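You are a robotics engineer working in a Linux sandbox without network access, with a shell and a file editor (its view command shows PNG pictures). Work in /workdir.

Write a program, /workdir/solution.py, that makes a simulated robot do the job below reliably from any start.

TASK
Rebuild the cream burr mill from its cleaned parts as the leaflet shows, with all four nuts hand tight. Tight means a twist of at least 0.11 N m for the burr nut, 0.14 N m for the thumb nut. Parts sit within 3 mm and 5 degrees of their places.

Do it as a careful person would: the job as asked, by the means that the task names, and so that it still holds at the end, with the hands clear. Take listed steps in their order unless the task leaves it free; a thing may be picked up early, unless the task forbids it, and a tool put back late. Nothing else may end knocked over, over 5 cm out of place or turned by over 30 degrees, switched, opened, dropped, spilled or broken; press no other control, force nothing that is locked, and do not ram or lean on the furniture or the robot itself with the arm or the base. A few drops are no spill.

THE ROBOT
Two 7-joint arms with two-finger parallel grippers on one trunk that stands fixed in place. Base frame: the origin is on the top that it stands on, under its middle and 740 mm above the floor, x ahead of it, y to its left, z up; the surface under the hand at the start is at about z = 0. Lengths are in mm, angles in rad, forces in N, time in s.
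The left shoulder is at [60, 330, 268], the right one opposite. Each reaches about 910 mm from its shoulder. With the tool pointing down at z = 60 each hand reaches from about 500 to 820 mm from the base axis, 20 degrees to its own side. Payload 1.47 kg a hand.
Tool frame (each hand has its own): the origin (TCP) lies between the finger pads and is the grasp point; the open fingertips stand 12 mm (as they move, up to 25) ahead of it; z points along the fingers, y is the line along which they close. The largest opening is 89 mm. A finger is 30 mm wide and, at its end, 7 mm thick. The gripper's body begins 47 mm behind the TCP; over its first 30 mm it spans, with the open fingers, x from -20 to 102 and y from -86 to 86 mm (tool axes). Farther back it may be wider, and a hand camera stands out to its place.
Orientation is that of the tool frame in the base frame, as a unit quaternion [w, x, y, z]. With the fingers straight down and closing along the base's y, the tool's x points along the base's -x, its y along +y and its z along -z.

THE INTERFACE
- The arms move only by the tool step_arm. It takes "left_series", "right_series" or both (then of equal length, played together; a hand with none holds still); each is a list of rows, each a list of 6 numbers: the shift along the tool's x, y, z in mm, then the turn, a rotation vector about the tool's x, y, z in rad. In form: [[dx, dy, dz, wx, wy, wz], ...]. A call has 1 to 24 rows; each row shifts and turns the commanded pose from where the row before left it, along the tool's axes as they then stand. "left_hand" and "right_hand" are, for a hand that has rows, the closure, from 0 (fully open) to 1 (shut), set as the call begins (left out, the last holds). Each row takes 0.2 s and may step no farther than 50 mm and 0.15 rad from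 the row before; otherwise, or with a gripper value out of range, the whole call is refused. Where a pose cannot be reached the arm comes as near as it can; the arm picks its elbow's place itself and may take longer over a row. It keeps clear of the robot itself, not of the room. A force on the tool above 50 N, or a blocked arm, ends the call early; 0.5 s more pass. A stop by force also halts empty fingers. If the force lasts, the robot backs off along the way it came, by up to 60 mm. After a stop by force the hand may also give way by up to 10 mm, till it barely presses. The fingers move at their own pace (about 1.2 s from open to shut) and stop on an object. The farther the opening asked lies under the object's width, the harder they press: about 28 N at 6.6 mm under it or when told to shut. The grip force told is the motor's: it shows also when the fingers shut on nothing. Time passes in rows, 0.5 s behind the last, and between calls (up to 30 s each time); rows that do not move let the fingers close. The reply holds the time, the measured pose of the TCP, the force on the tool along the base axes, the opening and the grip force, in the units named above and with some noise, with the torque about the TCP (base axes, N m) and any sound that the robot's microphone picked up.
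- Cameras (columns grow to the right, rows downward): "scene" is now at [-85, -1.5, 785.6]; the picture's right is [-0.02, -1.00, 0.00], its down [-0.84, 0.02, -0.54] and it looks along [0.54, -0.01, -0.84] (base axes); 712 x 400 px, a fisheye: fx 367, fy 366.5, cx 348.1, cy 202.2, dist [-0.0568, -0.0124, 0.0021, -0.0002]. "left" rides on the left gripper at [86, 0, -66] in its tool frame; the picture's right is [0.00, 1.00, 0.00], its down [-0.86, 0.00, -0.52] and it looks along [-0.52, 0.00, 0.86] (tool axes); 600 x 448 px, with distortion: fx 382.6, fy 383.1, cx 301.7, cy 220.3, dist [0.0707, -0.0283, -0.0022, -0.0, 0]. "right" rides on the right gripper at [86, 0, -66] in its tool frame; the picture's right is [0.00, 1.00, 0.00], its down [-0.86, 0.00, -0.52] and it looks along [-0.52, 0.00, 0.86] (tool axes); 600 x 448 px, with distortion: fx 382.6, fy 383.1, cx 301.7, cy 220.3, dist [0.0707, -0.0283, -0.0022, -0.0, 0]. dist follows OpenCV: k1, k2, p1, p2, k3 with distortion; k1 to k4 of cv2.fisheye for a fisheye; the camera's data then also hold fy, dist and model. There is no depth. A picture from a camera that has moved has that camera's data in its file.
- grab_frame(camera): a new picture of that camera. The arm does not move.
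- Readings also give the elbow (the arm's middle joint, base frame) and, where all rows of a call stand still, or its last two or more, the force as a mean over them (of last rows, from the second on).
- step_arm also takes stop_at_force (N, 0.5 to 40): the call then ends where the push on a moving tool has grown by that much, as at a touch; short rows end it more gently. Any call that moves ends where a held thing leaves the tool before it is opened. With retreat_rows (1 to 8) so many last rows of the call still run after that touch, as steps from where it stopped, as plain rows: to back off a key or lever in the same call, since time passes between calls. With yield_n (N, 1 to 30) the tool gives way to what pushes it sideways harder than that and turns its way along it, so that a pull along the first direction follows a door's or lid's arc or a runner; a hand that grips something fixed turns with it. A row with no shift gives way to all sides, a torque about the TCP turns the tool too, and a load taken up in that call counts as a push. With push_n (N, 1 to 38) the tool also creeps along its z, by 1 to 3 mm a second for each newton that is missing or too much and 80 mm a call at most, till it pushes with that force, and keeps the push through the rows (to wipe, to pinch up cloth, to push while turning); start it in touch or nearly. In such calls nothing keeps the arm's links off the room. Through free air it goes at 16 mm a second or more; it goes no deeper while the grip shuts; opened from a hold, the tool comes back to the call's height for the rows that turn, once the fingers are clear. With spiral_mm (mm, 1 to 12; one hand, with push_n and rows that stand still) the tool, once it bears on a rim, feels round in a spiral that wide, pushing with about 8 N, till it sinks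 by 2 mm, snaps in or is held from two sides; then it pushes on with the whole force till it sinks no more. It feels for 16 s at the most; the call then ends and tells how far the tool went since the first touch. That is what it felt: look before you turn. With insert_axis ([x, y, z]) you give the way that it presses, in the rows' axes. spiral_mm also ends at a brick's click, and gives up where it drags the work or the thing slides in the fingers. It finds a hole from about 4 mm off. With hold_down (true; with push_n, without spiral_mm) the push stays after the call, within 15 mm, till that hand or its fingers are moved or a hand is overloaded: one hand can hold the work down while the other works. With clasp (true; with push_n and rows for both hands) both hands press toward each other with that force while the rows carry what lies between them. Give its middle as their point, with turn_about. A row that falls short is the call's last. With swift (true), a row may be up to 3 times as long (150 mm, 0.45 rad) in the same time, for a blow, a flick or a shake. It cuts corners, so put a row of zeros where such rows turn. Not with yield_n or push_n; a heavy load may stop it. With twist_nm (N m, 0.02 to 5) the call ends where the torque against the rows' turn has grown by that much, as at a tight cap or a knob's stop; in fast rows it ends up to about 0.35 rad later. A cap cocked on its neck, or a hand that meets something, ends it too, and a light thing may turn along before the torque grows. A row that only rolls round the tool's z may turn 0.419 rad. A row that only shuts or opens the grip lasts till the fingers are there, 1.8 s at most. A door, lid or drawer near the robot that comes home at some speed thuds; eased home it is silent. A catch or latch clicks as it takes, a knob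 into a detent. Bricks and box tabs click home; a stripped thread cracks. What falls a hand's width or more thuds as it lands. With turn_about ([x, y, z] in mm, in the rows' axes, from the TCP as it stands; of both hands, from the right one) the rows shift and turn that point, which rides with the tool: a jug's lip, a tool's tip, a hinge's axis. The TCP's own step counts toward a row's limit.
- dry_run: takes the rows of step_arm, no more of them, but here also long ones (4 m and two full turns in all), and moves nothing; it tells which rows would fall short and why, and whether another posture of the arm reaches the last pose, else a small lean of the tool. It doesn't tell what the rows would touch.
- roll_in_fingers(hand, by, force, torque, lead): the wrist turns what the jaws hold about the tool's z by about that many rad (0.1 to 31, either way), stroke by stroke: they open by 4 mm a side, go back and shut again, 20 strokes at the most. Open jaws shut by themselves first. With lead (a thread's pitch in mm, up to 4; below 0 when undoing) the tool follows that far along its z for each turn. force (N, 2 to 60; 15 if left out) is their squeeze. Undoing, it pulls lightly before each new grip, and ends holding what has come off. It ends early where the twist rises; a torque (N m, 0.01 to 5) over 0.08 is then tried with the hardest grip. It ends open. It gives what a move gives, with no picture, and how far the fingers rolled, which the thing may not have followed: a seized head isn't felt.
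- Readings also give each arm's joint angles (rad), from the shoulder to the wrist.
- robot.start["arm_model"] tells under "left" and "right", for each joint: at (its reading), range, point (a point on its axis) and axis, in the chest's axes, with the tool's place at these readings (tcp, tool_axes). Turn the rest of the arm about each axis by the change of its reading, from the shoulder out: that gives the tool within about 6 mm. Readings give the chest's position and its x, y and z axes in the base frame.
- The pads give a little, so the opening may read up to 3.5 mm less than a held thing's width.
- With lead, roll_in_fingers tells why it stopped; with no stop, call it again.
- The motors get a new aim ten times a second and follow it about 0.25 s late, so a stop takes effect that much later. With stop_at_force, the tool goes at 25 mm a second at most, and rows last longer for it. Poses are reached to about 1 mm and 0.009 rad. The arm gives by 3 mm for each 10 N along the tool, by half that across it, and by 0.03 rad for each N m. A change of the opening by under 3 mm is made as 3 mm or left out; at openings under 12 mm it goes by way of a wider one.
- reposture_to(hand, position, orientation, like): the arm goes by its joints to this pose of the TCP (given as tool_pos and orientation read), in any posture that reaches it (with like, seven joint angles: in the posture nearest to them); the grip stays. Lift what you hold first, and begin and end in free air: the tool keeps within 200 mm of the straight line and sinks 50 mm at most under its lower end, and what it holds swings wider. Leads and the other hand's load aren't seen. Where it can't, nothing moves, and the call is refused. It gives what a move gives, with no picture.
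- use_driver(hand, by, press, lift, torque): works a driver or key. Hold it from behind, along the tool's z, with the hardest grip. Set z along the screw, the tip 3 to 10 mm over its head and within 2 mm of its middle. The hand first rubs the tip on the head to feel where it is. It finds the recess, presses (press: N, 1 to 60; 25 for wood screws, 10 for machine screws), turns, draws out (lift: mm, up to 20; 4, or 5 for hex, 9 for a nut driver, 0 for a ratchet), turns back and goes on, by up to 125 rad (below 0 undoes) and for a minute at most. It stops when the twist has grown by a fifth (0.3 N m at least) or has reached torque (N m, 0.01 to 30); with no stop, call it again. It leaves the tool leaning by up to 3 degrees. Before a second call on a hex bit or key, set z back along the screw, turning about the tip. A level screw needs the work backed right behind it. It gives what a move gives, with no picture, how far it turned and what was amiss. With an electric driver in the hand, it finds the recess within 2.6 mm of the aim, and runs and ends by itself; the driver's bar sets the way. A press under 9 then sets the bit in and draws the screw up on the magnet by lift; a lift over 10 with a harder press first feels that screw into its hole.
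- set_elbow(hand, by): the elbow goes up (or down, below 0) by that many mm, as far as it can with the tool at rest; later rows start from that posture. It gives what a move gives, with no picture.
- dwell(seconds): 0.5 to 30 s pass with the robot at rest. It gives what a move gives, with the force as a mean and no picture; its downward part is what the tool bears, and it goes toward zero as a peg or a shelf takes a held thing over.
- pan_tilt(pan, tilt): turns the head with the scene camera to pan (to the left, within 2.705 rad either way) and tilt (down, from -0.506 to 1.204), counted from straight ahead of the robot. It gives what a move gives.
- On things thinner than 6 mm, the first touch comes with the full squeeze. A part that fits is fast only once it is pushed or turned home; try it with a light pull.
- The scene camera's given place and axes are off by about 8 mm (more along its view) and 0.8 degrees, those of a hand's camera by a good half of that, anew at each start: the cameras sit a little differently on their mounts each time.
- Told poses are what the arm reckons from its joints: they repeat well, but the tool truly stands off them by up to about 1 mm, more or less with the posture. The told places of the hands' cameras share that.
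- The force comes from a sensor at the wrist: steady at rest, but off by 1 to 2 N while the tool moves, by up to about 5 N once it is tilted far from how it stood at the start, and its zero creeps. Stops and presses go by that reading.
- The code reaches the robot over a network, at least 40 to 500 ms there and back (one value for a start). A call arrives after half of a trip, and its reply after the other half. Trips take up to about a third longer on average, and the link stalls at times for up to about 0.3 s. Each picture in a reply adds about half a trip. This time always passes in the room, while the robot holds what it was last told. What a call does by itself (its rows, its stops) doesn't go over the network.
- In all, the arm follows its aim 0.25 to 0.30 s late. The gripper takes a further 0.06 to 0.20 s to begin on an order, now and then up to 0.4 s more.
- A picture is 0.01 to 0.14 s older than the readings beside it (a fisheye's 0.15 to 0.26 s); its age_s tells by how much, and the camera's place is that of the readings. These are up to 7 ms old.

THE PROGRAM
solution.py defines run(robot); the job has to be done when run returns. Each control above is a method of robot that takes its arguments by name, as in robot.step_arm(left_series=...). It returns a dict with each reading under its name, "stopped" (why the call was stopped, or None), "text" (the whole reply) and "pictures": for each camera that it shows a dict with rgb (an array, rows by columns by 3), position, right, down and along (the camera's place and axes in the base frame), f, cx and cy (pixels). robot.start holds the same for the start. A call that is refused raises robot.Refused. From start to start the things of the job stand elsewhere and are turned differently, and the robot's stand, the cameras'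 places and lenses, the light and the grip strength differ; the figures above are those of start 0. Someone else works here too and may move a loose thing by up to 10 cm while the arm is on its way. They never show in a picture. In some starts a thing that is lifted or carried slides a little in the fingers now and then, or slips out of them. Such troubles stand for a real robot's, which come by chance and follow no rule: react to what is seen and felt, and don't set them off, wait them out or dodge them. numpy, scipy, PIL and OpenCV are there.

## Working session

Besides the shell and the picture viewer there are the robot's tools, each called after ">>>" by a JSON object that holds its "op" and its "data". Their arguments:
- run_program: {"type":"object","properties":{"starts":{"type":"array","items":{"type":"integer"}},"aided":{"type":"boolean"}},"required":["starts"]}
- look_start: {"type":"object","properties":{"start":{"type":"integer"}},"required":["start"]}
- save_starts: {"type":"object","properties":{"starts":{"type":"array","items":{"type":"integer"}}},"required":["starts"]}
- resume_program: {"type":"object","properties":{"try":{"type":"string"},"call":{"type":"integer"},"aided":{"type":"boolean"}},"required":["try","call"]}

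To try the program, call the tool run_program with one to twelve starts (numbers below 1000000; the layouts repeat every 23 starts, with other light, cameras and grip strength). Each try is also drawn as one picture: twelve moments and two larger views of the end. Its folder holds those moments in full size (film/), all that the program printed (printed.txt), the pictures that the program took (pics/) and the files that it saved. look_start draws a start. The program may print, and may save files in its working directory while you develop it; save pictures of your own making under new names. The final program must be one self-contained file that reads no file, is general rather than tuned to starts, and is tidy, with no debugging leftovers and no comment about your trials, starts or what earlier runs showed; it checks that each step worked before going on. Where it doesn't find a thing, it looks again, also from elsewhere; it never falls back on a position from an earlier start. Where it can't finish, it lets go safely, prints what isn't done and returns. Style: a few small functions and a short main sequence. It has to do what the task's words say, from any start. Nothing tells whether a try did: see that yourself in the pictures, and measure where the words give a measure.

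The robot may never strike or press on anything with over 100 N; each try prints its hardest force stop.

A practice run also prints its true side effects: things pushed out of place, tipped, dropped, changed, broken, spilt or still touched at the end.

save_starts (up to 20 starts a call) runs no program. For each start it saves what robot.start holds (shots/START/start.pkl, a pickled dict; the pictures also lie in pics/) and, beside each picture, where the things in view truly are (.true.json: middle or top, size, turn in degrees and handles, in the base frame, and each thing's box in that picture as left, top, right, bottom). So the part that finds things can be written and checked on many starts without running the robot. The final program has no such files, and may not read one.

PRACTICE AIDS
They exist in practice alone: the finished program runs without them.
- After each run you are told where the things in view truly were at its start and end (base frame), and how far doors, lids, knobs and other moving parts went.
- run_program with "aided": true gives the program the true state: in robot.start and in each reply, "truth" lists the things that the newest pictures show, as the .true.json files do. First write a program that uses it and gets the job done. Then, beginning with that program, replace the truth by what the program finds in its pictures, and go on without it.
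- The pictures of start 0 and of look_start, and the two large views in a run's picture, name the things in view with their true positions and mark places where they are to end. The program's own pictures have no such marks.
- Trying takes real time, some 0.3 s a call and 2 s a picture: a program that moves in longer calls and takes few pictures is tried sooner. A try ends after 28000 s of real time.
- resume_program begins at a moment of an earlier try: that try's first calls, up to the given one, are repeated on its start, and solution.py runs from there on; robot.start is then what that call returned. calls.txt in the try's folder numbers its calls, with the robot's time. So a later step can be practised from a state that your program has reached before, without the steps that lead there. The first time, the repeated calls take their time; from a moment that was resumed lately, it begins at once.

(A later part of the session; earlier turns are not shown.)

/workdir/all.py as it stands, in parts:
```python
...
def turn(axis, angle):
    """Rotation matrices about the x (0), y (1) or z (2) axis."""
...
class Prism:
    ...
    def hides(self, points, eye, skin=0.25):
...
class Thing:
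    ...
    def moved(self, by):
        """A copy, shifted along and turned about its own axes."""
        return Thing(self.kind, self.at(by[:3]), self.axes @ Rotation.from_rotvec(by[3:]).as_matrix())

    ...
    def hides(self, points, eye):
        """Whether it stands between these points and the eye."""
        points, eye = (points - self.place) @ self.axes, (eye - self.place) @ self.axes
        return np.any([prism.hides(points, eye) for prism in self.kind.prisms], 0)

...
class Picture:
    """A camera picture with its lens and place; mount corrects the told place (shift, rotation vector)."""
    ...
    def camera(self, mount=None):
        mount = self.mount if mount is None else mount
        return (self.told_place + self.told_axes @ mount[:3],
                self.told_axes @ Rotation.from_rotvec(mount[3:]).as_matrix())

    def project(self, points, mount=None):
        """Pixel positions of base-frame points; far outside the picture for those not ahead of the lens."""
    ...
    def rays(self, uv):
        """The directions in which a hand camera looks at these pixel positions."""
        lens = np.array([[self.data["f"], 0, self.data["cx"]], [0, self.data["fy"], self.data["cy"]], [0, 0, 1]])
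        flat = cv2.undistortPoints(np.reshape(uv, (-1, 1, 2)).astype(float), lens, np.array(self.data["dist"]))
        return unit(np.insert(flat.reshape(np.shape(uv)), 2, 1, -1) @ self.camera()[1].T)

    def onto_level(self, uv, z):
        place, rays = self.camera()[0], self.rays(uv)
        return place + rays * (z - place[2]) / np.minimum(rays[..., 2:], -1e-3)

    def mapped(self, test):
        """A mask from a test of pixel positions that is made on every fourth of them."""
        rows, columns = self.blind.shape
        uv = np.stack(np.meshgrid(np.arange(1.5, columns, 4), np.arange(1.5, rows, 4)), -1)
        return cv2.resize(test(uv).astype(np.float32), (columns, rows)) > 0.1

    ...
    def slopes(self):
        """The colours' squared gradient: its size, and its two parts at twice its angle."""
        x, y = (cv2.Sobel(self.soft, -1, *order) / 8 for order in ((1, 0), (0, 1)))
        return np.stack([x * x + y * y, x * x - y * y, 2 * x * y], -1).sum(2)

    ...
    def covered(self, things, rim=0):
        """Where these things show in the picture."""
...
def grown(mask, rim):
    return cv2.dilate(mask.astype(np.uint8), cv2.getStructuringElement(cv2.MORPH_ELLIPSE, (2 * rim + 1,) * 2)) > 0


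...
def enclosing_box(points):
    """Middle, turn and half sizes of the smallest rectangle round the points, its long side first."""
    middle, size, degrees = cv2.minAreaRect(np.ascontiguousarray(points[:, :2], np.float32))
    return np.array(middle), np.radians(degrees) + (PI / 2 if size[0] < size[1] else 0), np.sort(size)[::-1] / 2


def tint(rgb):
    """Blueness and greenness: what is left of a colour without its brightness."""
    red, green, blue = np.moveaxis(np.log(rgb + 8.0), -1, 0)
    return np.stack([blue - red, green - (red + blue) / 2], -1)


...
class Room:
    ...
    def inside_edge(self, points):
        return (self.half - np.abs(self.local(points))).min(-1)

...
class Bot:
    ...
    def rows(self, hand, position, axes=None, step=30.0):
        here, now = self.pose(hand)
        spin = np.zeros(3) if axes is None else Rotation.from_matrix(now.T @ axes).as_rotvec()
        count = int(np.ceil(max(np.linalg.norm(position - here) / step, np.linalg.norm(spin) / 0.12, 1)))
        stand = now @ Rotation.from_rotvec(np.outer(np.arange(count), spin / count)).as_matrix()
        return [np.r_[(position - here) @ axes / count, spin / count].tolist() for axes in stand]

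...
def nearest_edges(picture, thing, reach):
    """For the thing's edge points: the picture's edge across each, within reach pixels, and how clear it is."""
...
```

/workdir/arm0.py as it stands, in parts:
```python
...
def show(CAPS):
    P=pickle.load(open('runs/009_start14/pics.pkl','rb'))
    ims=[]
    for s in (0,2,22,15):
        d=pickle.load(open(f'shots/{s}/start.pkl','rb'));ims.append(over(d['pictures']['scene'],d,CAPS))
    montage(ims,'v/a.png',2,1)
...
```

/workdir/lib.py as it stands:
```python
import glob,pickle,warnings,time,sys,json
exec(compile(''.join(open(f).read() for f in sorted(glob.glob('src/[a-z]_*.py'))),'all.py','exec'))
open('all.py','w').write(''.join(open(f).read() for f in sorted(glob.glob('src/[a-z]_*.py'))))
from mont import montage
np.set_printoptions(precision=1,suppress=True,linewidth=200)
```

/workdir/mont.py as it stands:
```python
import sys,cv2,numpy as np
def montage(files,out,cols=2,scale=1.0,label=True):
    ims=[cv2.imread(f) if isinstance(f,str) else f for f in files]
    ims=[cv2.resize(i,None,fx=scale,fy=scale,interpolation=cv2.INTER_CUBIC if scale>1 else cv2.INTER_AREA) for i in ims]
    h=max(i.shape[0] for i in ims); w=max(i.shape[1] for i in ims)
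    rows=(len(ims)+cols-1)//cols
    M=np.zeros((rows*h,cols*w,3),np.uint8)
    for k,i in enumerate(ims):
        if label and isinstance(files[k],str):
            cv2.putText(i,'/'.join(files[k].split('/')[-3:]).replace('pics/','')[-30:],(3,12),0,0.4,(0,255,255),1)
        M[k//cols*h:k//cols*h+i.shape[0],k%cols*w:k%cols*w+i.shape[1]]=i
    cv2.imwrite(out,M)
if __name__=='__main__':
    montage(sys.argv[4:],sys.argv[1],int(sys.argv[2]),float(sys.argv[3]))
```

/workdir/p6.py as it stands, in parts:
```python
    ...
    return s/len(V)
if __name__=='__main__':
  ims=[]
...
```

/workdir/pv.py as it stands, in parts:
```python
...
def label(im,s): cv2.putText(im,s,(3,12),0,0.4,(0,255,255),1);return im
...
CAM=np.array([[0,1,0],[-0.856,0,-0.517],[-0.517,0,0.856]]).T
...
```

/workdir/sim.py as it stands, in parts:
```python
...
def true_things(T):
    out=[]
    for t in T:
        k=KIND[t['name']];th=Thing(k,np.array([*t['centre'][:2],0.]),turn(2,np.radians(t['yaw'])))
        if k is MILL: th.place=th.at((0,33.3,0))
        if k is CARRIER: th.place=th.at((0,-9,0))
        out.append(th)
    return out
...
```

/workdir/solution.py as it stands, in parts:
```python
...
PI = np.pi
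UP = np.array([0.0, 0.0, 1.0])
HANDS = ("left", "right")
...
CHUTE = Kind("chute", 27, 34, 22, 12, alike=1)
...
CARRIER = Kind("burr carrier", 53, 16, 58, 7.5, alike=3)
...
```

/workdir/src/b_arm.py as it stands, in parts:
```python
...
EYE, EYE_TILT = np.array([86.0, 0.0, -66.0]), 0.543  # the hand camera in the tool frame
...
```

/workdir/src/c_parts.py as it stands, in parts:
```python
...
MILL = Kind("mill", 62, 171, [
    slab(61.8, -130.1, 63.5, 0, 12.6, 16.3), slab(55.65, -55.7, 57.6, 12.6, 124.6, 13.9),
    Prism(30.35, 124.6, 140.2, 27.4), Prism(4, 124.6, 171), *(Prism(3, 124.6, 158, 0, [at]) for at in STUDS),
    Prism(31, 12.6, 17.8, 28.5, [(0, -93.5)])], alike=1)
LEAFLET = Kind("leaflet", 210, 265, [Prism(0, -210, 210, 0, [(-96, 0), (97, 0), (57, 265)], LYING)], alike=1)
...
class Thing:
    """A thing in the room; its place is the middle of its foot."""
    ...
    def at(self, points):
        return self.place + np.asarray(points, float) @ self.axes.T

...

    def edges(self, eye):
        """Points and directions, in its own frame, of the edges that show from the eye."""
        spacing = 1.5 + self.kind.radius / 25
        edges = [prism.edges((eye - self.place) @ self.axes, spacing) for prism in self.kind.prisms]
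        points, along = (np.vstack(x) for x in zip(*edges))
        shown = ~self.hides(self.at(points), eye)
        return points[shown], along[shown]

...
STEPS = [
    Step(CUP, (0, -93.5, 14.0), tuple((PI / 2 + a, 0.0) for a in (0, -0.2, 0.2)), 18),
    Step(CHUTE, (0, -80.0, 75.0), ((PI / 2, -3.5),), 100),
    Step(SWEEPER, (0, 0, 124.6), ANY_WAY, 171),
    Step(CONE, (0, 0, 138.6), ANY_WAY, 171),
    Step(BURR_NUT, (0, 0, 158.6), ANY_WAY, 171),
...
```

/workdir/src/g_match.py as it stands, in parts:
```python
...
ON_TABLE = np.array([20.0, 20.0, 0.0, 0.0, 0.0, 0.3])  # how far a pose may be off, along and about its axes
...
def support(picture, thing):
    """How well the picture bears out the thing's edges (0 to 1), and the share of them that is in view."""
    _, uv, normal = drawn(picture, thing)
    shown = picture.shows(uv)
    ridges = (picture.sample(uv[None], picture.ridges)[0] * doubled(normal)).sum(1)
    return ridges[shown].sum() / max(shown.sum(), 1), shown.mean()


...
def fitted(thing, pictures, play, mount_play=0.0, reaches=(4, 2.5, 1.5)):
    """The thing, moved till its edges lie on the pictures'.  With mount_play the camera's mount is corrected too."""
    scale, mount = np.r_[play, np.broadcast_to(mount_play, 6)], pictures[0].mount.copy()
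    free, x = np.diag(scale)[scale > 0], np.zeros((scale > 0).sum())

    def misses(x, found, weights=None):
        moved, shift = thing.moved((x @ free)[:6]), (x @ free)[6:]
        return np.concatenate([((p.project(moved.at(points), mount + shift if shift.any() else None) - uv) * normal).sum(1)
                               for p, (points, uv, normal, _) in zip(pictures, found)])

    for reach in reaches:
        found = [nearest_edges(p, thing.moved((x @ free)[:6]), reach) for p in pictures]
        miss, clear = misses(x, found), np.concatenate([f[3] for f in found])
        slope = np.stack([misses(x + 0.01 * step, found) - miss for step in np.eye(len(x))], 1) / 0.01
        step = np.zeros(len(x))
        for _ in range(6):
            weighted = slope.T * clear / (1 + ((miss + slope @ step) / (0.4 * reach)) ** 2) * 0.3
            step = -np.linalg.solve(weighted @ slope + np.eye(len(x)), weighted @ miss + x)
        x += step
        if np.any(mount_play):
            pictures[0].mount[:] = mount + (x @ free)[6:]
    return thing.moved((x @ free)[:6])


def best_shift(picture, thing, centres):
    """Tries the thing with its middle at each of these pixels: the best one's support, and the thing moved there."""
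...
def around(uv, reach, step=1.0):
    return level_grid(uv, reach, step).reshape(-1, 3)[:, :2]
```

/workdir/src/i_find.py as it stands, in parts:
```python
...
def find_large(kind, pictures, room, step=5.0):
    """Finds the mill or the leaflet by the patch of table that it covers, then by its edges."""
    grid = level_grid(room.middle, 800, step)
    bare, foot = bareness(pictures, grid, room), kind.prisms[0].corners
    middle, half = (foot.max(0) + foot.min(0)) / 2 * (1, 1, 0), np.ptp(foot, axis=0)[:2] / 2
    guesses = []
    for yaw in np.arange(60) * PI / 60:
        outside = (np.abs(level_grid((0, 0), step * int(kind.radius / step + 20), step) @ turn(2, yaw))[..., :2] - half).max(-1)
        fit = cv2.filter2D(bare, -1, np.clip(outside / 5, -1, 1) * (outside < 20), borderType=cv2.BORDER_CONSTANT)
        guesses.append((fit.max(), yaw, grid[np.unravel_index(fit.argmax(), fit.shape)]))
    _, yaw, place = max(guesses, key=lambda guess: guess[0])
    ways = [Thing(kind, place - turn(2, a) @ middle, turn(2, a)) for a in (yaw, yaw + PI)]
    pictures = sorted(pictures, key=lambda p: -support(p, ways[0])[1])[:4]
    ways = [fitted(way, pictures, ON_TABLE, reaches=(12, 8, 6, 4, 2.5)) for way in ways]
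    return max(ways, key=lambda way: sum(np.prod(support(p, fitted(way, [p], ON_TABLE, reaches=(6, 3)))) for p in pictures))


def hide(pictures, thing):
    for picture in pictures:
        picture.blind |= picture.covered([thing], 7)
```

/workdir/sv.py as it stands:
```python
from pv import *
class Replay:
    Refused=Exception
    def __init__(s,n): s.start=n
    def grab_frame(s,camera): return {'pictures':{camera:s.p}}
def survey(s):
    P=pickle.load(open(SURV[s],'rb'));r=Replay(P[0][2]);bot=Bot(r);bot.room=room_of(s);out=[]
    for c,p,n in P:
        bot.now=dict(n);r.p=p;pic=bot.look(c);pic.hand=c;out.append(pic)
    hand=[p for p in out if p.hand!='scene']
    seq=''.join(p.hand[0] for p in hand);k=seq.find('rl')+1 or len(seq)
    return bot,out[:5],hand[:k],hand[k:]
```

```bash
cd /workdir && python3 - <<'E'
s=open('src/i_find.py').read()
s=s.replace("ways = [Thing(kind, place - turn(2, a) @ middle, turn(2, a)) for a in (yaw, yaw + PI)]","ways = [Thing(kind, place - turn(2, a) @ (middle + (x * half[0], 0, 0)), turn(2, a))\n            for a in (yaw, yaw + PI) for x in (0, -0.15, 0.15)]")
s+='''

def blobs(picture, room):
    """The pixels of each patch of sharp edges on the table, with its gaps filled."""
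    off_table = picture.mapped(lambda uv: room.inside_edge(picture.onto_level(uv, 0.0)) < 20)
    sharp = (picture.slopes[..., 0] > picture.faint) & ~picture.blind & ~off_table
    found = []
    for outline in cv2.findContours(grown(sharp, 2).astype(np.uint8), cv2.RETR_EXTERNAL, cv2.CHAIN_APPROX_SIMPLE)[0]:
        mask = cv2.fillConvexPoly(np.zeros(sharp.shape, np.uint8), cv2.convexHull(outline), 1) > 0
        if (mask & sharp).sum() > 40:
            found.append(np.argwhere(mask)[:, ::-1])
    return found


def stances(kind):
    return [turn(2, yaw) for yaw in np.arange(0, 2 * PI / kind.alike - 1e-6, PI / 12)]


def explained(picture, thing):
    """The share of the sharp edges on and round the thing that are its own."""
    own = np.zeros(picture.blind.shape, bool)
    uv = picture.project(thing.at(thing.edges(picture.camera()[0], 0.4)[0]))
    x, y = np.round(uv[picture.inside(uv)]).astype(int).T
    own[y, x] = True
    edges = np.linalg.norm(picture.ridges, axis=-1) ** 3 * picture.covered([thing], 8) * ~picture.blind
    return edges[grown(own, 2)].sum() / (edges.sum() + 5)


def colour(picture, thing):
    """The thing's blueness, greenness and brightness against what lies round it."""
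    inside, near, far = (picture.covered([thing], rim) & ~picture.blind for rim in (0, 8, 20))
    if inside.sum() < 10 or (far & ~near).sum() < 10:
        return np.zeros(3)
    own, round_it = picture.soft[inside].mean(0), np.median(picture.soft[far & ~near], 0)
    return np.r_[tint(own) - tint(round_it), np.log((own.mean() + 8) / (round_it.mean() + 8))]


def matched(picture, kind, centre, reach, play=ON_TABLE):
    """The kind, standing on the table, that best fits the picture with its middle near this pixel."""
    place = picture.onto_level(centre, kind.height / 2) * (1, 1, 0)
    tries = [best_shift(picture, Thing(kind, place, axes), around(centre, reach)) for axes in stances(kind)]
    return fitted(max(tries, key=lambda t: t[0])[1], [picture], play, reaches=(2.5, 1.5))
'''
open('src/i_find.py','w').write(s)
s=open('src/c_parts.py').read()
s=s.replace('''    def edges(self, eye):
        """Points and directions, in its own frame, of the edges that show from the eye."""
        spacing = 1.5 + self.kind.radius / 25
''','''    def edges(self, eye, fineness=1.0):
        """Points and directions, in its own frame, of the edges that show from the eye."""
        spacing = fineness * (1.5 + self.kind.radius / 25)
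''')
open('src/c_parts.py','w').write(s)
s=open('src/g_match.py').read()
s=s.replace("scale, mount = np.r_[play, np.broadcast_to(mount_play, 6)], pictures[0].mount.copy()","scale, mount = np.r_[play[:5], play[5] * (thing.kind.alike < 24), np.broadcast_to(mount_play, 6)], pictures[0].mount.copy()")
open('src/g_match.py','w').write(s)
E
cat > p11.py <<'E'
from sv import *
from multiprocessing import Pool
PARTS=list(dict.fromkeys(s.kind for s in STEPS))
def one(s):
    cv2.setNumThreads(1)
    bot,sc,A,B=survey(s);T=true_things(DB[s]);rows=[];t0=time.time()
    for k in (LEAFLET,MILL): hide(A,find_large(k,A,bot.room))
    for i,p in enumerate(A):
        for px in blobs(p,bot.room):
            c,yaw,half=enclosing_box(px);at=p.onto_level(c,12.);scale=np.linalg.norm(at-p.camera()[0])/p.data['f']
            tr=min(T,key=lambda t:np.linalg.norm(p.project(t.middle)-c));d=np.linalg.norm(p.project(tr.middle)-c)*scale
            F=[]
            for k in PARTS:
                th=matched(p,k,c,min(max(half[0]*.5,6),16))
                F.append(np.r_[support(p,th),explained(p,th),colour(p,th),th.place[:2],th.yaw,np.linalg.norm(th.place-tr.place)])
            rows.append((s,i,c,half*scale,tr.kind.name if d<tr.kind.radius+8 else None,T.index(tr),np.array(F)))
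    print(s,len(rows),round(time.time()-t0),end='; ',flush=True)
    return rows
if __name__=='__main__':
    R=sum(Pool(2).map(one,[s for s in range(23) if s!=18]),[]);pickle.dump(R,open('feat.pkl','wb'))
E
OMP_NUM_THREADS=1 OPENBLAS_NUM_THREADS=1 python3 p11.py
```

```text
0 73 32; 3 89 43; 1 60 30; 4 80 39; 2 74 35; 5 79 40; 6 86 44; 9 71 37; 7 80 40; 10 76 37; 8 74 37; 11 84 41; 12 83 41; 15 84 41; 13 73 35; 16 83 40; 14 71 33; 17 95 46; 19 85 42; 20 90 43; 22 104 50; 21 93 44; 
```

```bash
cd /workdir && cat > p12.py <<'E'
from lib import *
np.set_printoptions(precision=2)
PARTS=list(dict.fromkeys(s.kind for s in STEPS));R=pickle.load(open('feat.pkl','rb'))
for j,k in enumerate(PARTS):
    F=np.array([r[6][j] for r in R if r[4]==k.name]);G=F[(F[:,1]>.85)&(F[:,-1]<12)]
    H=np.array([r[3] for r in R if r[4]==k.name and r[6][j][1]>.85])
    q=lambda c:np.percentile(c,[3,50,97]).round(2)
    print(k.name.ljust(14),len(F),len(G),'sup',q(G[:,0]),'expl',q(G[:,2]),'blue',q(G[:,3]),'green',q(G[:,4]),'lum',q(G[:,5]),'size',q(H[:,0]).round(),'bad',((F[:,1]>.85)&(F[:,-1]>=12)).sum())
print(sum(r[4] is None for r in R),len(R))
E
python3 p12.py
```

```text
dosing cup     50 37 sup [0.36 0.54 0.7 ] expl [0.53 0.65 0.74] blue [-0.26 -0.22 -0.15] green [-0.01  0.    0.01] lum [-0.24  0.08  0.5 ] size [39. 49. 65.] bad 0
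chute          54 40 sup [0.32 0.49 0.63] expl [0.61 0.72 0.87] blue [-1.09 -0.96 -0.78] green [-0.4  -0.36 -0.29] lum [-0.65 -0.47 -0.29] size [32. 38. 54.] bad 0
sweeper wheel  66 51 sup [0.48 0.58 0.71] expl [0.65 0.71 0.79] blue [-0.28 -0.26 -0.21] green [-0.    0.    0.01] lum [0.14 0.19 0.24] size [29. 32. 40.] bad 0
cone burr      65 56 sup [0.47 0.63 0.77] expl [0.64 0.82 0.88] blue [-0.12 -0.09 -0.07] green [-0.02 -0.01 -0.01] lum [-0.55 -0.32 -0.07] size [24. 27. 38.] bad 1
burr nut       58 43 sup [0.64 0.72 0.77] expl [0.65 0.75 0.86] blue [-1.   -0.83 -0.62] green [-0.37 -0.31 -0.24] lum [-0.53 -0.43 -0.23] size [19. 23. 29.] bad 0
spacer         178 158 sup [0.55 0.67 0.75] expl [0.63 0.77 0.88] blue [-0.78 -0.67 -0.4 ] green [0.06 0.11 0.17] lum [-0.59 -0.32  0.04] size [15. 18. 25.] bad 4
burr carrier   71 36 sup [0.33 0.44 0.54] expl [0.79 0.86 0.92] blue [-0.11 -0.09 -0.05] green [-0.01 -0.01 -0.01] lum [-0.85 -0.62 -0.4 ] size [52. 58. 67.] bad 3
thumb nut      189 158 sup [0.38 0.49 0.69] expl [0.54 0.63 0.76] blue [-0.23 -0.2  -0.08] green [-0.02 -0.    0.01] lum [-0.24  0.1   0.59] size [20. 24. 33.] bad 4
ring burr      67 52 sup [0.46 0.6  0.73] expl [0.64 0.74 0.86] blue [-0.08 -0.05 -0.02] green [-0.01 -0.01 -0.01] lum [-0.55 -0.39 -0.17] size [33. 39. 75.] bad 1
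bean tube      47 34 sup [0.4 0.5 0.6] expl [0.6  0.74 0.85] blue [-0.25 -0.14 -0.1 ] green [-0.01 -0.    0.  ] lum [-0.65 -0.42 -0.3 ] size [43. 57. 79.] bad 0
stopper        70 46 sup [0.48 0.58 0.65] expl [0.55 0.66 0.78] blue [-0.63 -0.47 -0.29] green [-0.05 -0.04 -0.03] lum [-0.69 -0.56 -0.16] size [22. 42. 51.] bad 0
861 1787
```

```bash
cd /workdir && cat > p12.py <<'E'
from lib import *
from collections import Counter
np.set_printoptions(precision=2)
PARTS=list(dict.fromkeys(s.kind for s in STEPS));R=pickle.load(open('feat.pkl','rb'))
C=np.array([np.median([r[6][j][3:6] for r in R if r[4]==k.name and r[6][j][1]>.85],0) for j,k in enumerate(PARTS)])
def sc(F):
    sig=np.c_[0.1+0.25*np.abs(C[:,0]),0.05+.2*np.abs(C[:,1]),0*C[:,0]+0.6]
    return F[:,0]*F[:,2]*np.exp(-.5*(((F[:,3:6]-C)/sig)**2).sum(1))*np.minimum(F[:,1]/.8,1)
for j,k in enumerate(PARTS):
    G=[r for r in R if r[4]==k.name and r[6][j][1]>.85 and r[6][j][-1]<12];S=np.array([sc(r[6]) for r in G])
    own=S[:,j];O=S.copy();O[:,j]=0
    N=np.array([sc(r[6])[j] for r in R if r[4] is None and r[6][j][-1]>15])
    X=np.array([sc(r[6])[j] for r in R if r[4] not in (None,k.name)])
    print(k.name.ljust(14),C[j],'own',np.percentile(own,[0,5,50]),'other/own max',np.sort(O.max(1)/own)[-3:],Counter(PARTS[i].name[:6] for i in O.argmax(1)[O.max(1)/own>.6]).most_common(2),'junk',np.sort(N)[-3:],'onother',np.sort(X)[-2:])
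print(Counter(tuple((r[3]//15*15).astype(int)) for r in R if r[4] is None).most_common(12))
E
python3 p12.py | sed 's/np.int64//g'
```

```text
dosing cup     [-0.22  0.    0.08] own [0.23 0.25 0.3 ] other/own max [0.73 0.73 0.85] [('bean t', 10)] junk [0.09 0.1  0.11] onother [0.19 0.21]
chute          [-0.96 -0.36 -0.47] own [0.14 0.19 0.33] other/own max [0.4  0.42 0.87] [('burr n', 1)] junk [0.   0.   0.03] onother [0.   0.05]
sweeper wheel  [-0.26  0.    0.19] own [0.31 0.34 0.41] other/own max [0.44 0.46 0.5 ] [] junk [0.07 0.07 0.09] onother [0.13 0.15]
cone burr      [-0.09 -0.01 -0.32] own [0.27 0.36 0.5 ] other/own max [0.43 0.46 0.54] [] junk [0.15 0.15 0.17] onother [0.35 0.39]
burr nut       [-0.83 -0.31 -0.43] own [0.27 0.29 0.47] other/own max [0.14 0.14 0.16] [] junk [0.02 0.06 0.16] onother [0.17 0.18]
spacer         [-0.67  0.11 -0.33] own [0.05 0.21 0.45] other/own max [1.3  1.76 2.7 ] [('thumb ', 7), ('cone b', 1)] junk [0.02 0.02 0.03] onother [0.02 0.02]
burr carrier   [-0.09 -0.01 -0.62] own [0.14 0.27 0.38] other/own max [1.   1.01 1.09] [('ring b', 20), ('bean t', 1)] junk [0.17 0.19 0.22] onother [0.26 0.27]
thumb nut      [-0.2 -0.   0.1] own [0.1  0.2  0.28] other/own max [1.52 1.56 1.58] [('cone b', 138)] junk [0.13 0.15 0.16] onother [0.28 0.29]
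ring burr      [-0.05 -0.01 -0.39] own [0.11 0.3  0.44] other/own max [0.61 0.63 1.32] [('burr c', 3)] junk [0.2  0.23 0.24] onother [0.31 0.33]
bean tube      [-0.14 -0.   -0.42] own [0.23 0.26 0.33] other/own max [0.73 0.91 0.97] [('burr c', 6), ('ring b', 5)] junk [0.13 0.15 0.16] onother [0.25 0.27]
stopper        [-0.47 -0.04 -0.56] own [0.17 0.2  0.34] other/own max [1.06 1.23 1.28] [('thumb ', 13), ('dosing', 1)] junk [0.04 0.05 0.15] onother [0.08 0.08]
[(((15), (0)), 173), (((30), (0)), 142), (((45), (0)), 93), (((30), (15)), 46), (((45), (15)), 43), (((15), (15)), 37), (((0), (0)), 37), (((75), (15)), 31), (((60), (0)), 31), (((90), (15)), 25), (((60), (15)), 24), (((60), (45)), 16)]
```

```bash
cd /workdir && cat > p13.py <<'E'
from sv import *
R=pickle.load(open('feat.pkl','rb'));ims=[]
for s in (22,17,5):
    bot,sc,A,B=survey(s)
    for k in (LEAFLET,MILL): hide(A,find_large(k,A,bot.room))
    from collections import Counter
    for i,_ in Counter(r[1] for r in R if r[0]==s and r[4] is None).most_common(3):
        p=A[i];im=p.rgb[...,::-1].copy();im[p.blind&grown(~p.blind,1)]=(0,255,0)
        for px in blobs(p,bot.room): cv2.polylines(im,[cv2.convexHull(px.astype(np.int32))],True,(0,0,255))
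        ims.append(im)
montage(ims,'v/a.png',3,.85)
E
python3 p13.py
```

```text
(no output)
```

View /workdir/v/a.png

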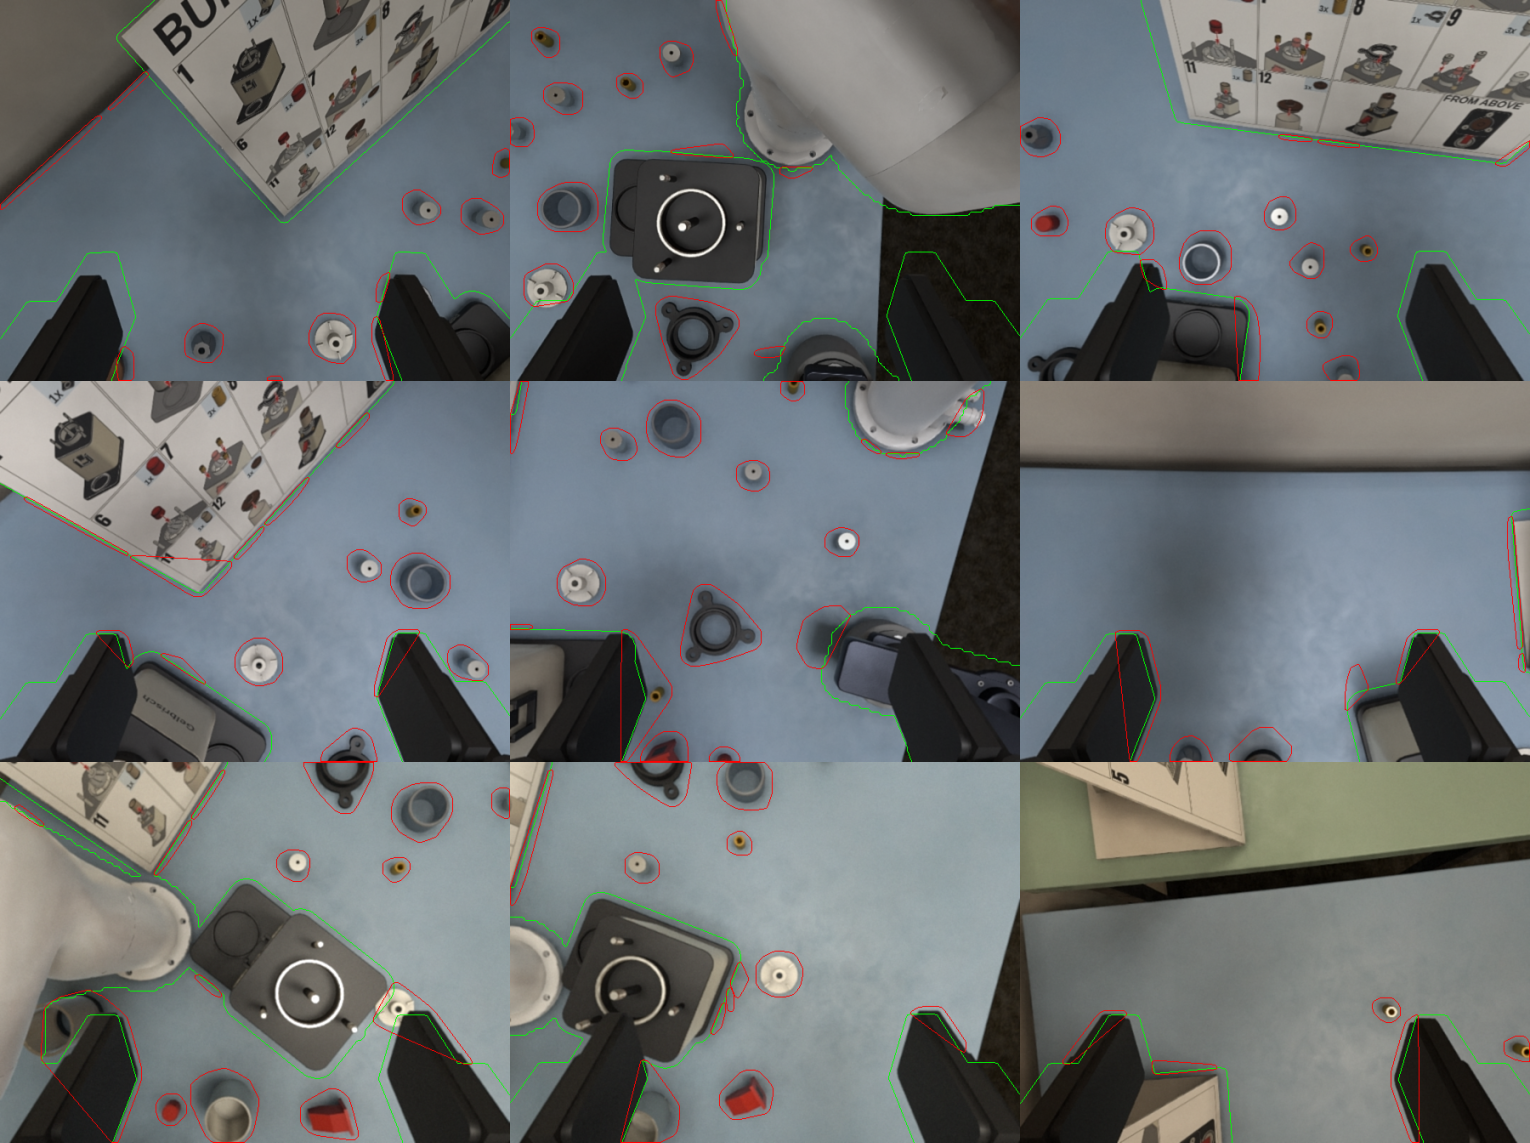

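```bash
cd /workdir && cat > p14.py <<'E'
from sv import *
# bundle-adjust mounts against truth, per start and hand
from multiprocessing import Pool
def one(s):
    cv2.setNumThreads(1)
    bot,sc,A,B=survey(s);T=true_things(DB[s]);out={}
    for h in HANDS:
        S=[p for p in A+B if p.hand==h]
        for p in S: p.blind=grown(p.blind,14)
        obs=[]
        for p in S:
            for i,t in enumerate(T):
                if t.kind in (LEAFLET,CARRIER,CHUTE) or support(p,t)[1]<(.9 if t.kind is not MILL else .5): continue
                if t.kind is not MILL and any(o.hides(t.place[None]+UP,p.camera()[0])[0] for o in T if o.kind in(MILL,LEAFLET)): continue
                f=fitted(best_shift(p,t,around(p.project(t.middle),14))[1],[p],ON_TABLE+[0,0,3,0,0,0],reaches=(4,2.5,1.5))
                if support(p,f)[0]>.33: obs.append((p,i,nearest_edges(p,f,1.5)))
        def res(x):
            r=[x[:6]/MOUNT_PLAY,x[6:9]/[1,1,.007]]
            for p,i,(pts,uv,nm,cl) in obs:
                t=T[i].moved([x[6],x[7],0,0,0,x[8]]) if T[i].kind is MILL else T[i]
                r.append(((p.project(t.at(pts),x[:6])-uv)*nm).sum(1)*np.sqrt(3/len(pts))*(2 if t.kind is MILL else 1))
            return np.concatenate(r)
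        sol=least_squares(res,np.zeros(9),x_scale=np.r_[MOUNT_PLAY,1,1,.01]);cov=np.linalg.inv(sol.jac.T@sol.jac)
        out[s,h]=sol.x[:6],cov[:6,:6],len(obs)
    return out
if __name__=='__main__':
    M={}
    for o in Pool(2).map(one,[s for s in range(23) if s!=18]): M.update(o)
    pickle.dump(M,open('mounts.pkl','wb'))
    X=np.array([m[0] for m in M.values() if m[2]>15])*[1,1,1,1e3,1e3,1e3];print(len(X),X.mean(0),X.std(0),np.abs(X).max(0))
    print(np.median([np.sqrt(np.diag(m[1])) for m in M.values() if m[2]>15],0)*[1,1,1,1e3,1e3,1e3])
E
OMP_NUM_THREADS=1 OPENBLAS_NUM_THREADS=1 python3 p14.py
cat > p15.py <<'E'
from sv import *
M=pickle.load(open('mounts.pkl','rb'));ims=[]
for s,h in ((5,'left'),(3,'left')):
    bot,sc,A,B=survey(s);S=[p for p in A+B if p.hand==h]
    im=np.mean([p.rgb for p in S],0)[270:,:,::-1];im=(255*np.minimum(im/150,1)**.5).astype(np.uint8)
    ims.append(cv2.resize(im,None,fx=2.7,fy=2.7,interpolation=cv2.INTER_CUBIC));print(M[s,h][0]*[1,1,1,1e3,1e3,1e3])
montage(ims,'v/a.png',1,1)
E
python3 p15.py
```

```text
42 [-0.2 -0.4 -1.4  1.2 -0.7  1.7] [2.4 3.  4.8 5.2 4.5 5.2] [ 5.8  6.3 10.4 12.9 10.4 13.4]
[1.  1.2 0.4 2.8 2.3 0.8]
[  2.1   0.4  -2.8   4.6  -0.2 -13.4]
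[-0.4 -0.6 -0.5 -2.  -1.5  5.1]
```

View /workdir/v/a.png

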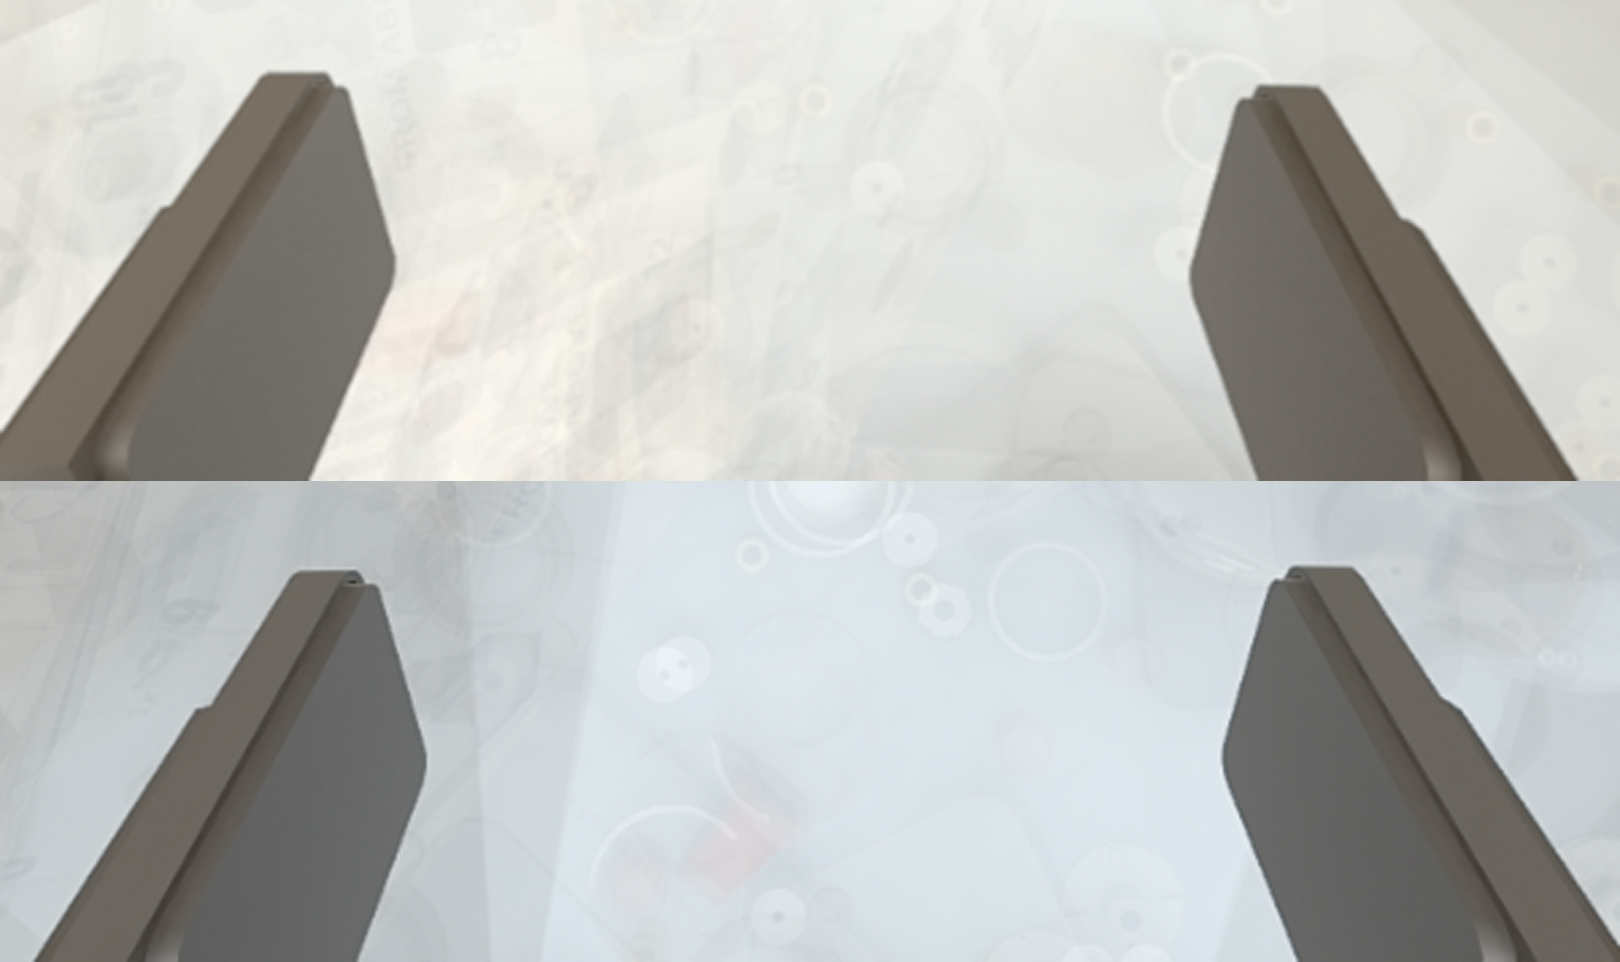

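```bash
cd /workdir && cat > p16.py <<'E'
from sv import *
from scipy.ndimage import map_coordinates,distance_transform_edt as edt
M=pickle.load(open('mounts.pkl','rb'));D={}
def dist(S):
    light=np.max([p.soft.mean(-1) for p in S],0).astype(np.uint8)
    dark=light<cv2.threshold(light[280:],0,1,cv2.THRESH_OTSU)[0]
    return cv2.GaussianBlur(np.where(dark,.5-edt(dark),edt(~dark)-.5),(0,0),1)
for s in range(23):
    if s==18: continue
    bot,sc,A,B=survey(s)
    for h in HANDS:
        S=[p for p in A if p.hand==h];p=S[0];ax=p.told_axes@CAM.T
        st=Picture(pickle.load(open(f'shots/{s}/start.pkl','rb'))['pictures'][h],np.zeros(6))
        D[s,h]=p,p.told_place-ax@EYE,ax,dist(S+[st]),len(S)
def lines(t):
    L=np.array([[(t[0],t[1],-14),(t[0],t[1],-4)],[(t[2],t[3],1),(t[2],t[3],9)],[(t[4],47.7,t[5]),(t[4],50.3,t[5])],[(-9,t[6],t[7]),(9,t[6],t[7])],[(t[8],t[9],-12),(t[8],t[9],6)]],float)
    pts=np.linspace(L[:,0],L[:,1],6).reshape(-1,3);return np.vstack([pts,pts*(1,-1,1)])
def miss(k,pts,m):
    p,pos,ax,d,_=D[k];return map_coordinates(d,p.project(pos+pts@ax.T,m).T[::-1],order=1,mode='nearest')
t0=np.array([12,54,15,51.5,15,11,44.4,10,-14,44.4]);t=t0.copy()
K=[k for k in D if M[k][2]>15];W={k:np.linalg.cholesky(np.linalg.inv(M[k][1]*.3)).T for k in K};X={k:M[k][0].copy() for k in K}
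from scipy.sparse import lil_matrix
def res(v):
    pts=lines(v[:10]);return np.concatenate([np.r_[miss(k,pts,v[10+6*i:16+6*i])*.7,W[k]@(v[10+6*i:16+6*i]-M[k][0])] for i,k in enumerate(K)]+[(v[:10]-t0)/[2,2,1,1,1,2,.2,2,2,.2]])
J=lil_matrix((66*len(K)+10,10+6*len(K)));J[:,:10]=1
for i in range(len(K)): J[66*i:66*i+66,10+6*i:16+6*i]=1
v=np.r_[t0,np.concatenate([X[k] for k in K])]
sol=least_squares(res,v,jac_sparsity=J,x_scale=np.r_[np.ones(10),np.tile([1,1,1,.005,.005,.005],len(K))],loss='soft_l1',max_nfev=60,diff_step=None)
t=sol.x[:10];print(t.round(2).tolist());r=sol.fun[:-10].reshape(len(K),66);print('px rms',np.sqrt((r[:,:60]**2).mean())/.7,'prior rms',np.sqrt((r[:,60:]**2).mean(0)))
pts=lines(t);E=[]
PL=np.array([3,3,4.5,.005,.005,.005])
for i,k in enumerate(K):
    f=least_squares(lambda x:np.r_[miss(k,pts,x*PL)*.7,x],np.zeros(6),loss='soft_l1');m=f.x*PL;p,pos,ax,d,n=D[k];mb=sol.x[10+6*i:16+6*i]
    e=[]
    for q in ((0,0,25),(0,0,110),(-150,0,300)):
        w=pos+ax@q;uv=p.project(w,mb);p.mount=m;ray=p.rays(uv);eye=p.camera()[0];w2=eye+ray*((w-eye)@ax[:,2])/(ray@ax[:,2]);e+=list(((w2-w)@ax)[:2])
    E.append(e+[np.sqrt((f.fun[:60]**2).mean())/.7,n])
E=np.array(E);np.set_printoptions(precision=2);print(E.mean(0),E.std(0),np.abs(E).max(0),sep='\n')
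E
python3 p16.py
```

```text
[11.88, 55.64, 16.26, 51.37, 17.37, 7.97, 43.06, 7.84, -9.42, 42.34]
px rms 2.9587255175927094 prior rms [0.2 0.1 2.8 1.4 1.8 0.5]
[-0.09 -0.   -0.18 -0.01 -0.58 -0.06  1.32  5.9 ]
[0.29 0.11 0.65 0.39 2.16 1.33 2.63 2.54]
[ 1.58  0.57  1.58  1.58  5.35  3.18 15.47 10.  ]
```

```bash
cd /workdir && cat >> p16.py <<'E'
print(np.sort(E[:,6]).round(1));ims=[]
for i in np.argsort(-E[:,6])[[0,2,4,8,12,20]]:
    p,pos,ax,d,n=D[K[i]];im=np.dstack([(d>0)*200]*3).astype(np.uint8)
    for uv in p.project(pos+pts@ax.T): cv2.circle(im,tuple(int(v) for v in uv),2,(0,0,255),-1)
    ims.append(label(im[250:].copy(),f'{K[i]} {n}'))
montage(ims,'v/a.png',3,.9)
E
python3 p16.py | tail -2
```

```text
[ 0.3  0.3  0.3  0.3  0.3  0.3  0.3  0.3  0.3  0.3  0.3  0.4  0.4  0.4  0.4  0.4  0.4  0.4  0.4  0.4  0.4  0.4  0.5  0.5  0.5  0.5  0.5  0.6  0.6  0.6  0.7  0.7  0.8  0.9  1.   1.1  1.6  2.9  5.1
  5.9  6.5 15.5]
```

View /workdir/v/a.png

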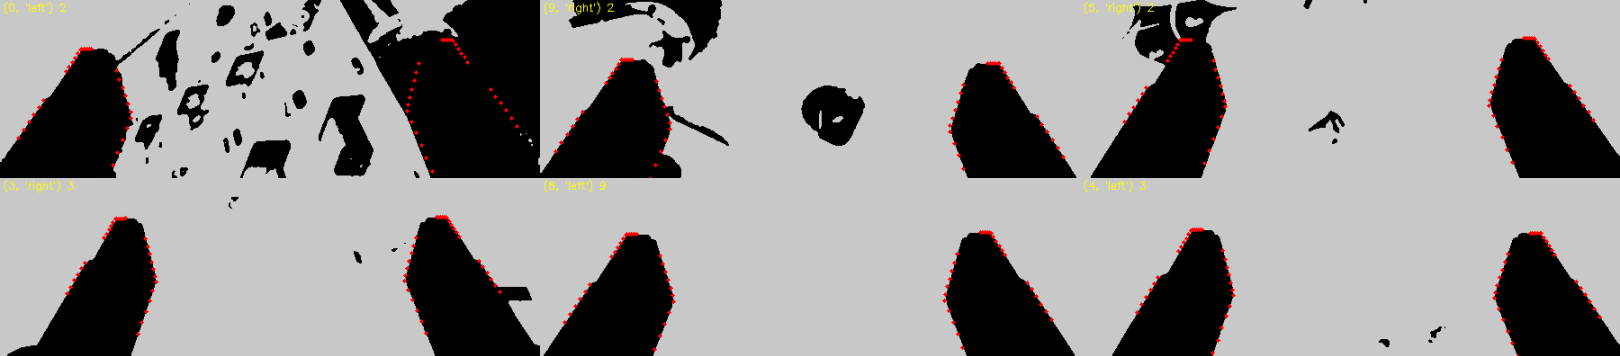

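```bash
cd /workdir && python3 - <<'E'
s=open('p16.py').read()
s=s.replace("dark=light<cv2.threshold(light[280:],0,1,cv2.THRESH_OTSU)[0]","lo,hi=np.percentile(light[330:],[8,55]);dark=light<(lo*.6+hi*.4)")
s=s.replace("S=[p for p in A if p.hand==h];","S=[p for p in A+B if p.hand==h][:5];").replace("if M[k][2]>15]","if M[k][2]>15 and D[k][4]>3]")
s=s.replace("[2,2,1,1,1,2,.2,2,2,.2]","[1,2,.02,1,.02,2,.002,2,2,.002]").replace("x_scale=np.r_[np.ones(10)","x_scale=np.r_[np.array([1,1,.1,1,.1,1,.01,1,1,.01])").replace("M[k][1]*.3","M[k][1]*.5+np.diag([.1,.1,.2,0,0,0])").replace("max_nfev=60","max_nfev=200")
open('p16.py','w').write(s)
E
python3 p16.py
```

```text
[11.03, 56.11, 15.0, 52.15, 15.0, 9.5, 44.4, 9.16, -13.96, 44.4]
px rms 1.5132481346979714 prior rms [0.7 0.5 2.  1.2 1.  0.5]
[-0.1  -0.01 -0.32 -0.04 -1.14 -0.09  0.86  5.  ]
[0.16 0.05 0.6  0.28 2.11 1.27 1.21 0.  ]
[0.46 0.15 1.66 0.76 5.81 2.92 6.38 5.  ]
[0.2 0.2 0.3 0.3 0.3 0.3 0.3 0.3 0.3 0.3 0.3 0.3 0.3 0.3 0.3 0.3 0.3 0.3 0.3 0.3 0.4 0.4 0.4 0.4 0.5 0.5 0.7 0.8 0.8 0.9 0.9 1.1 1.1 1.1 1.2 1.4 1.5 1.8 2.  5.3 6.4]
```

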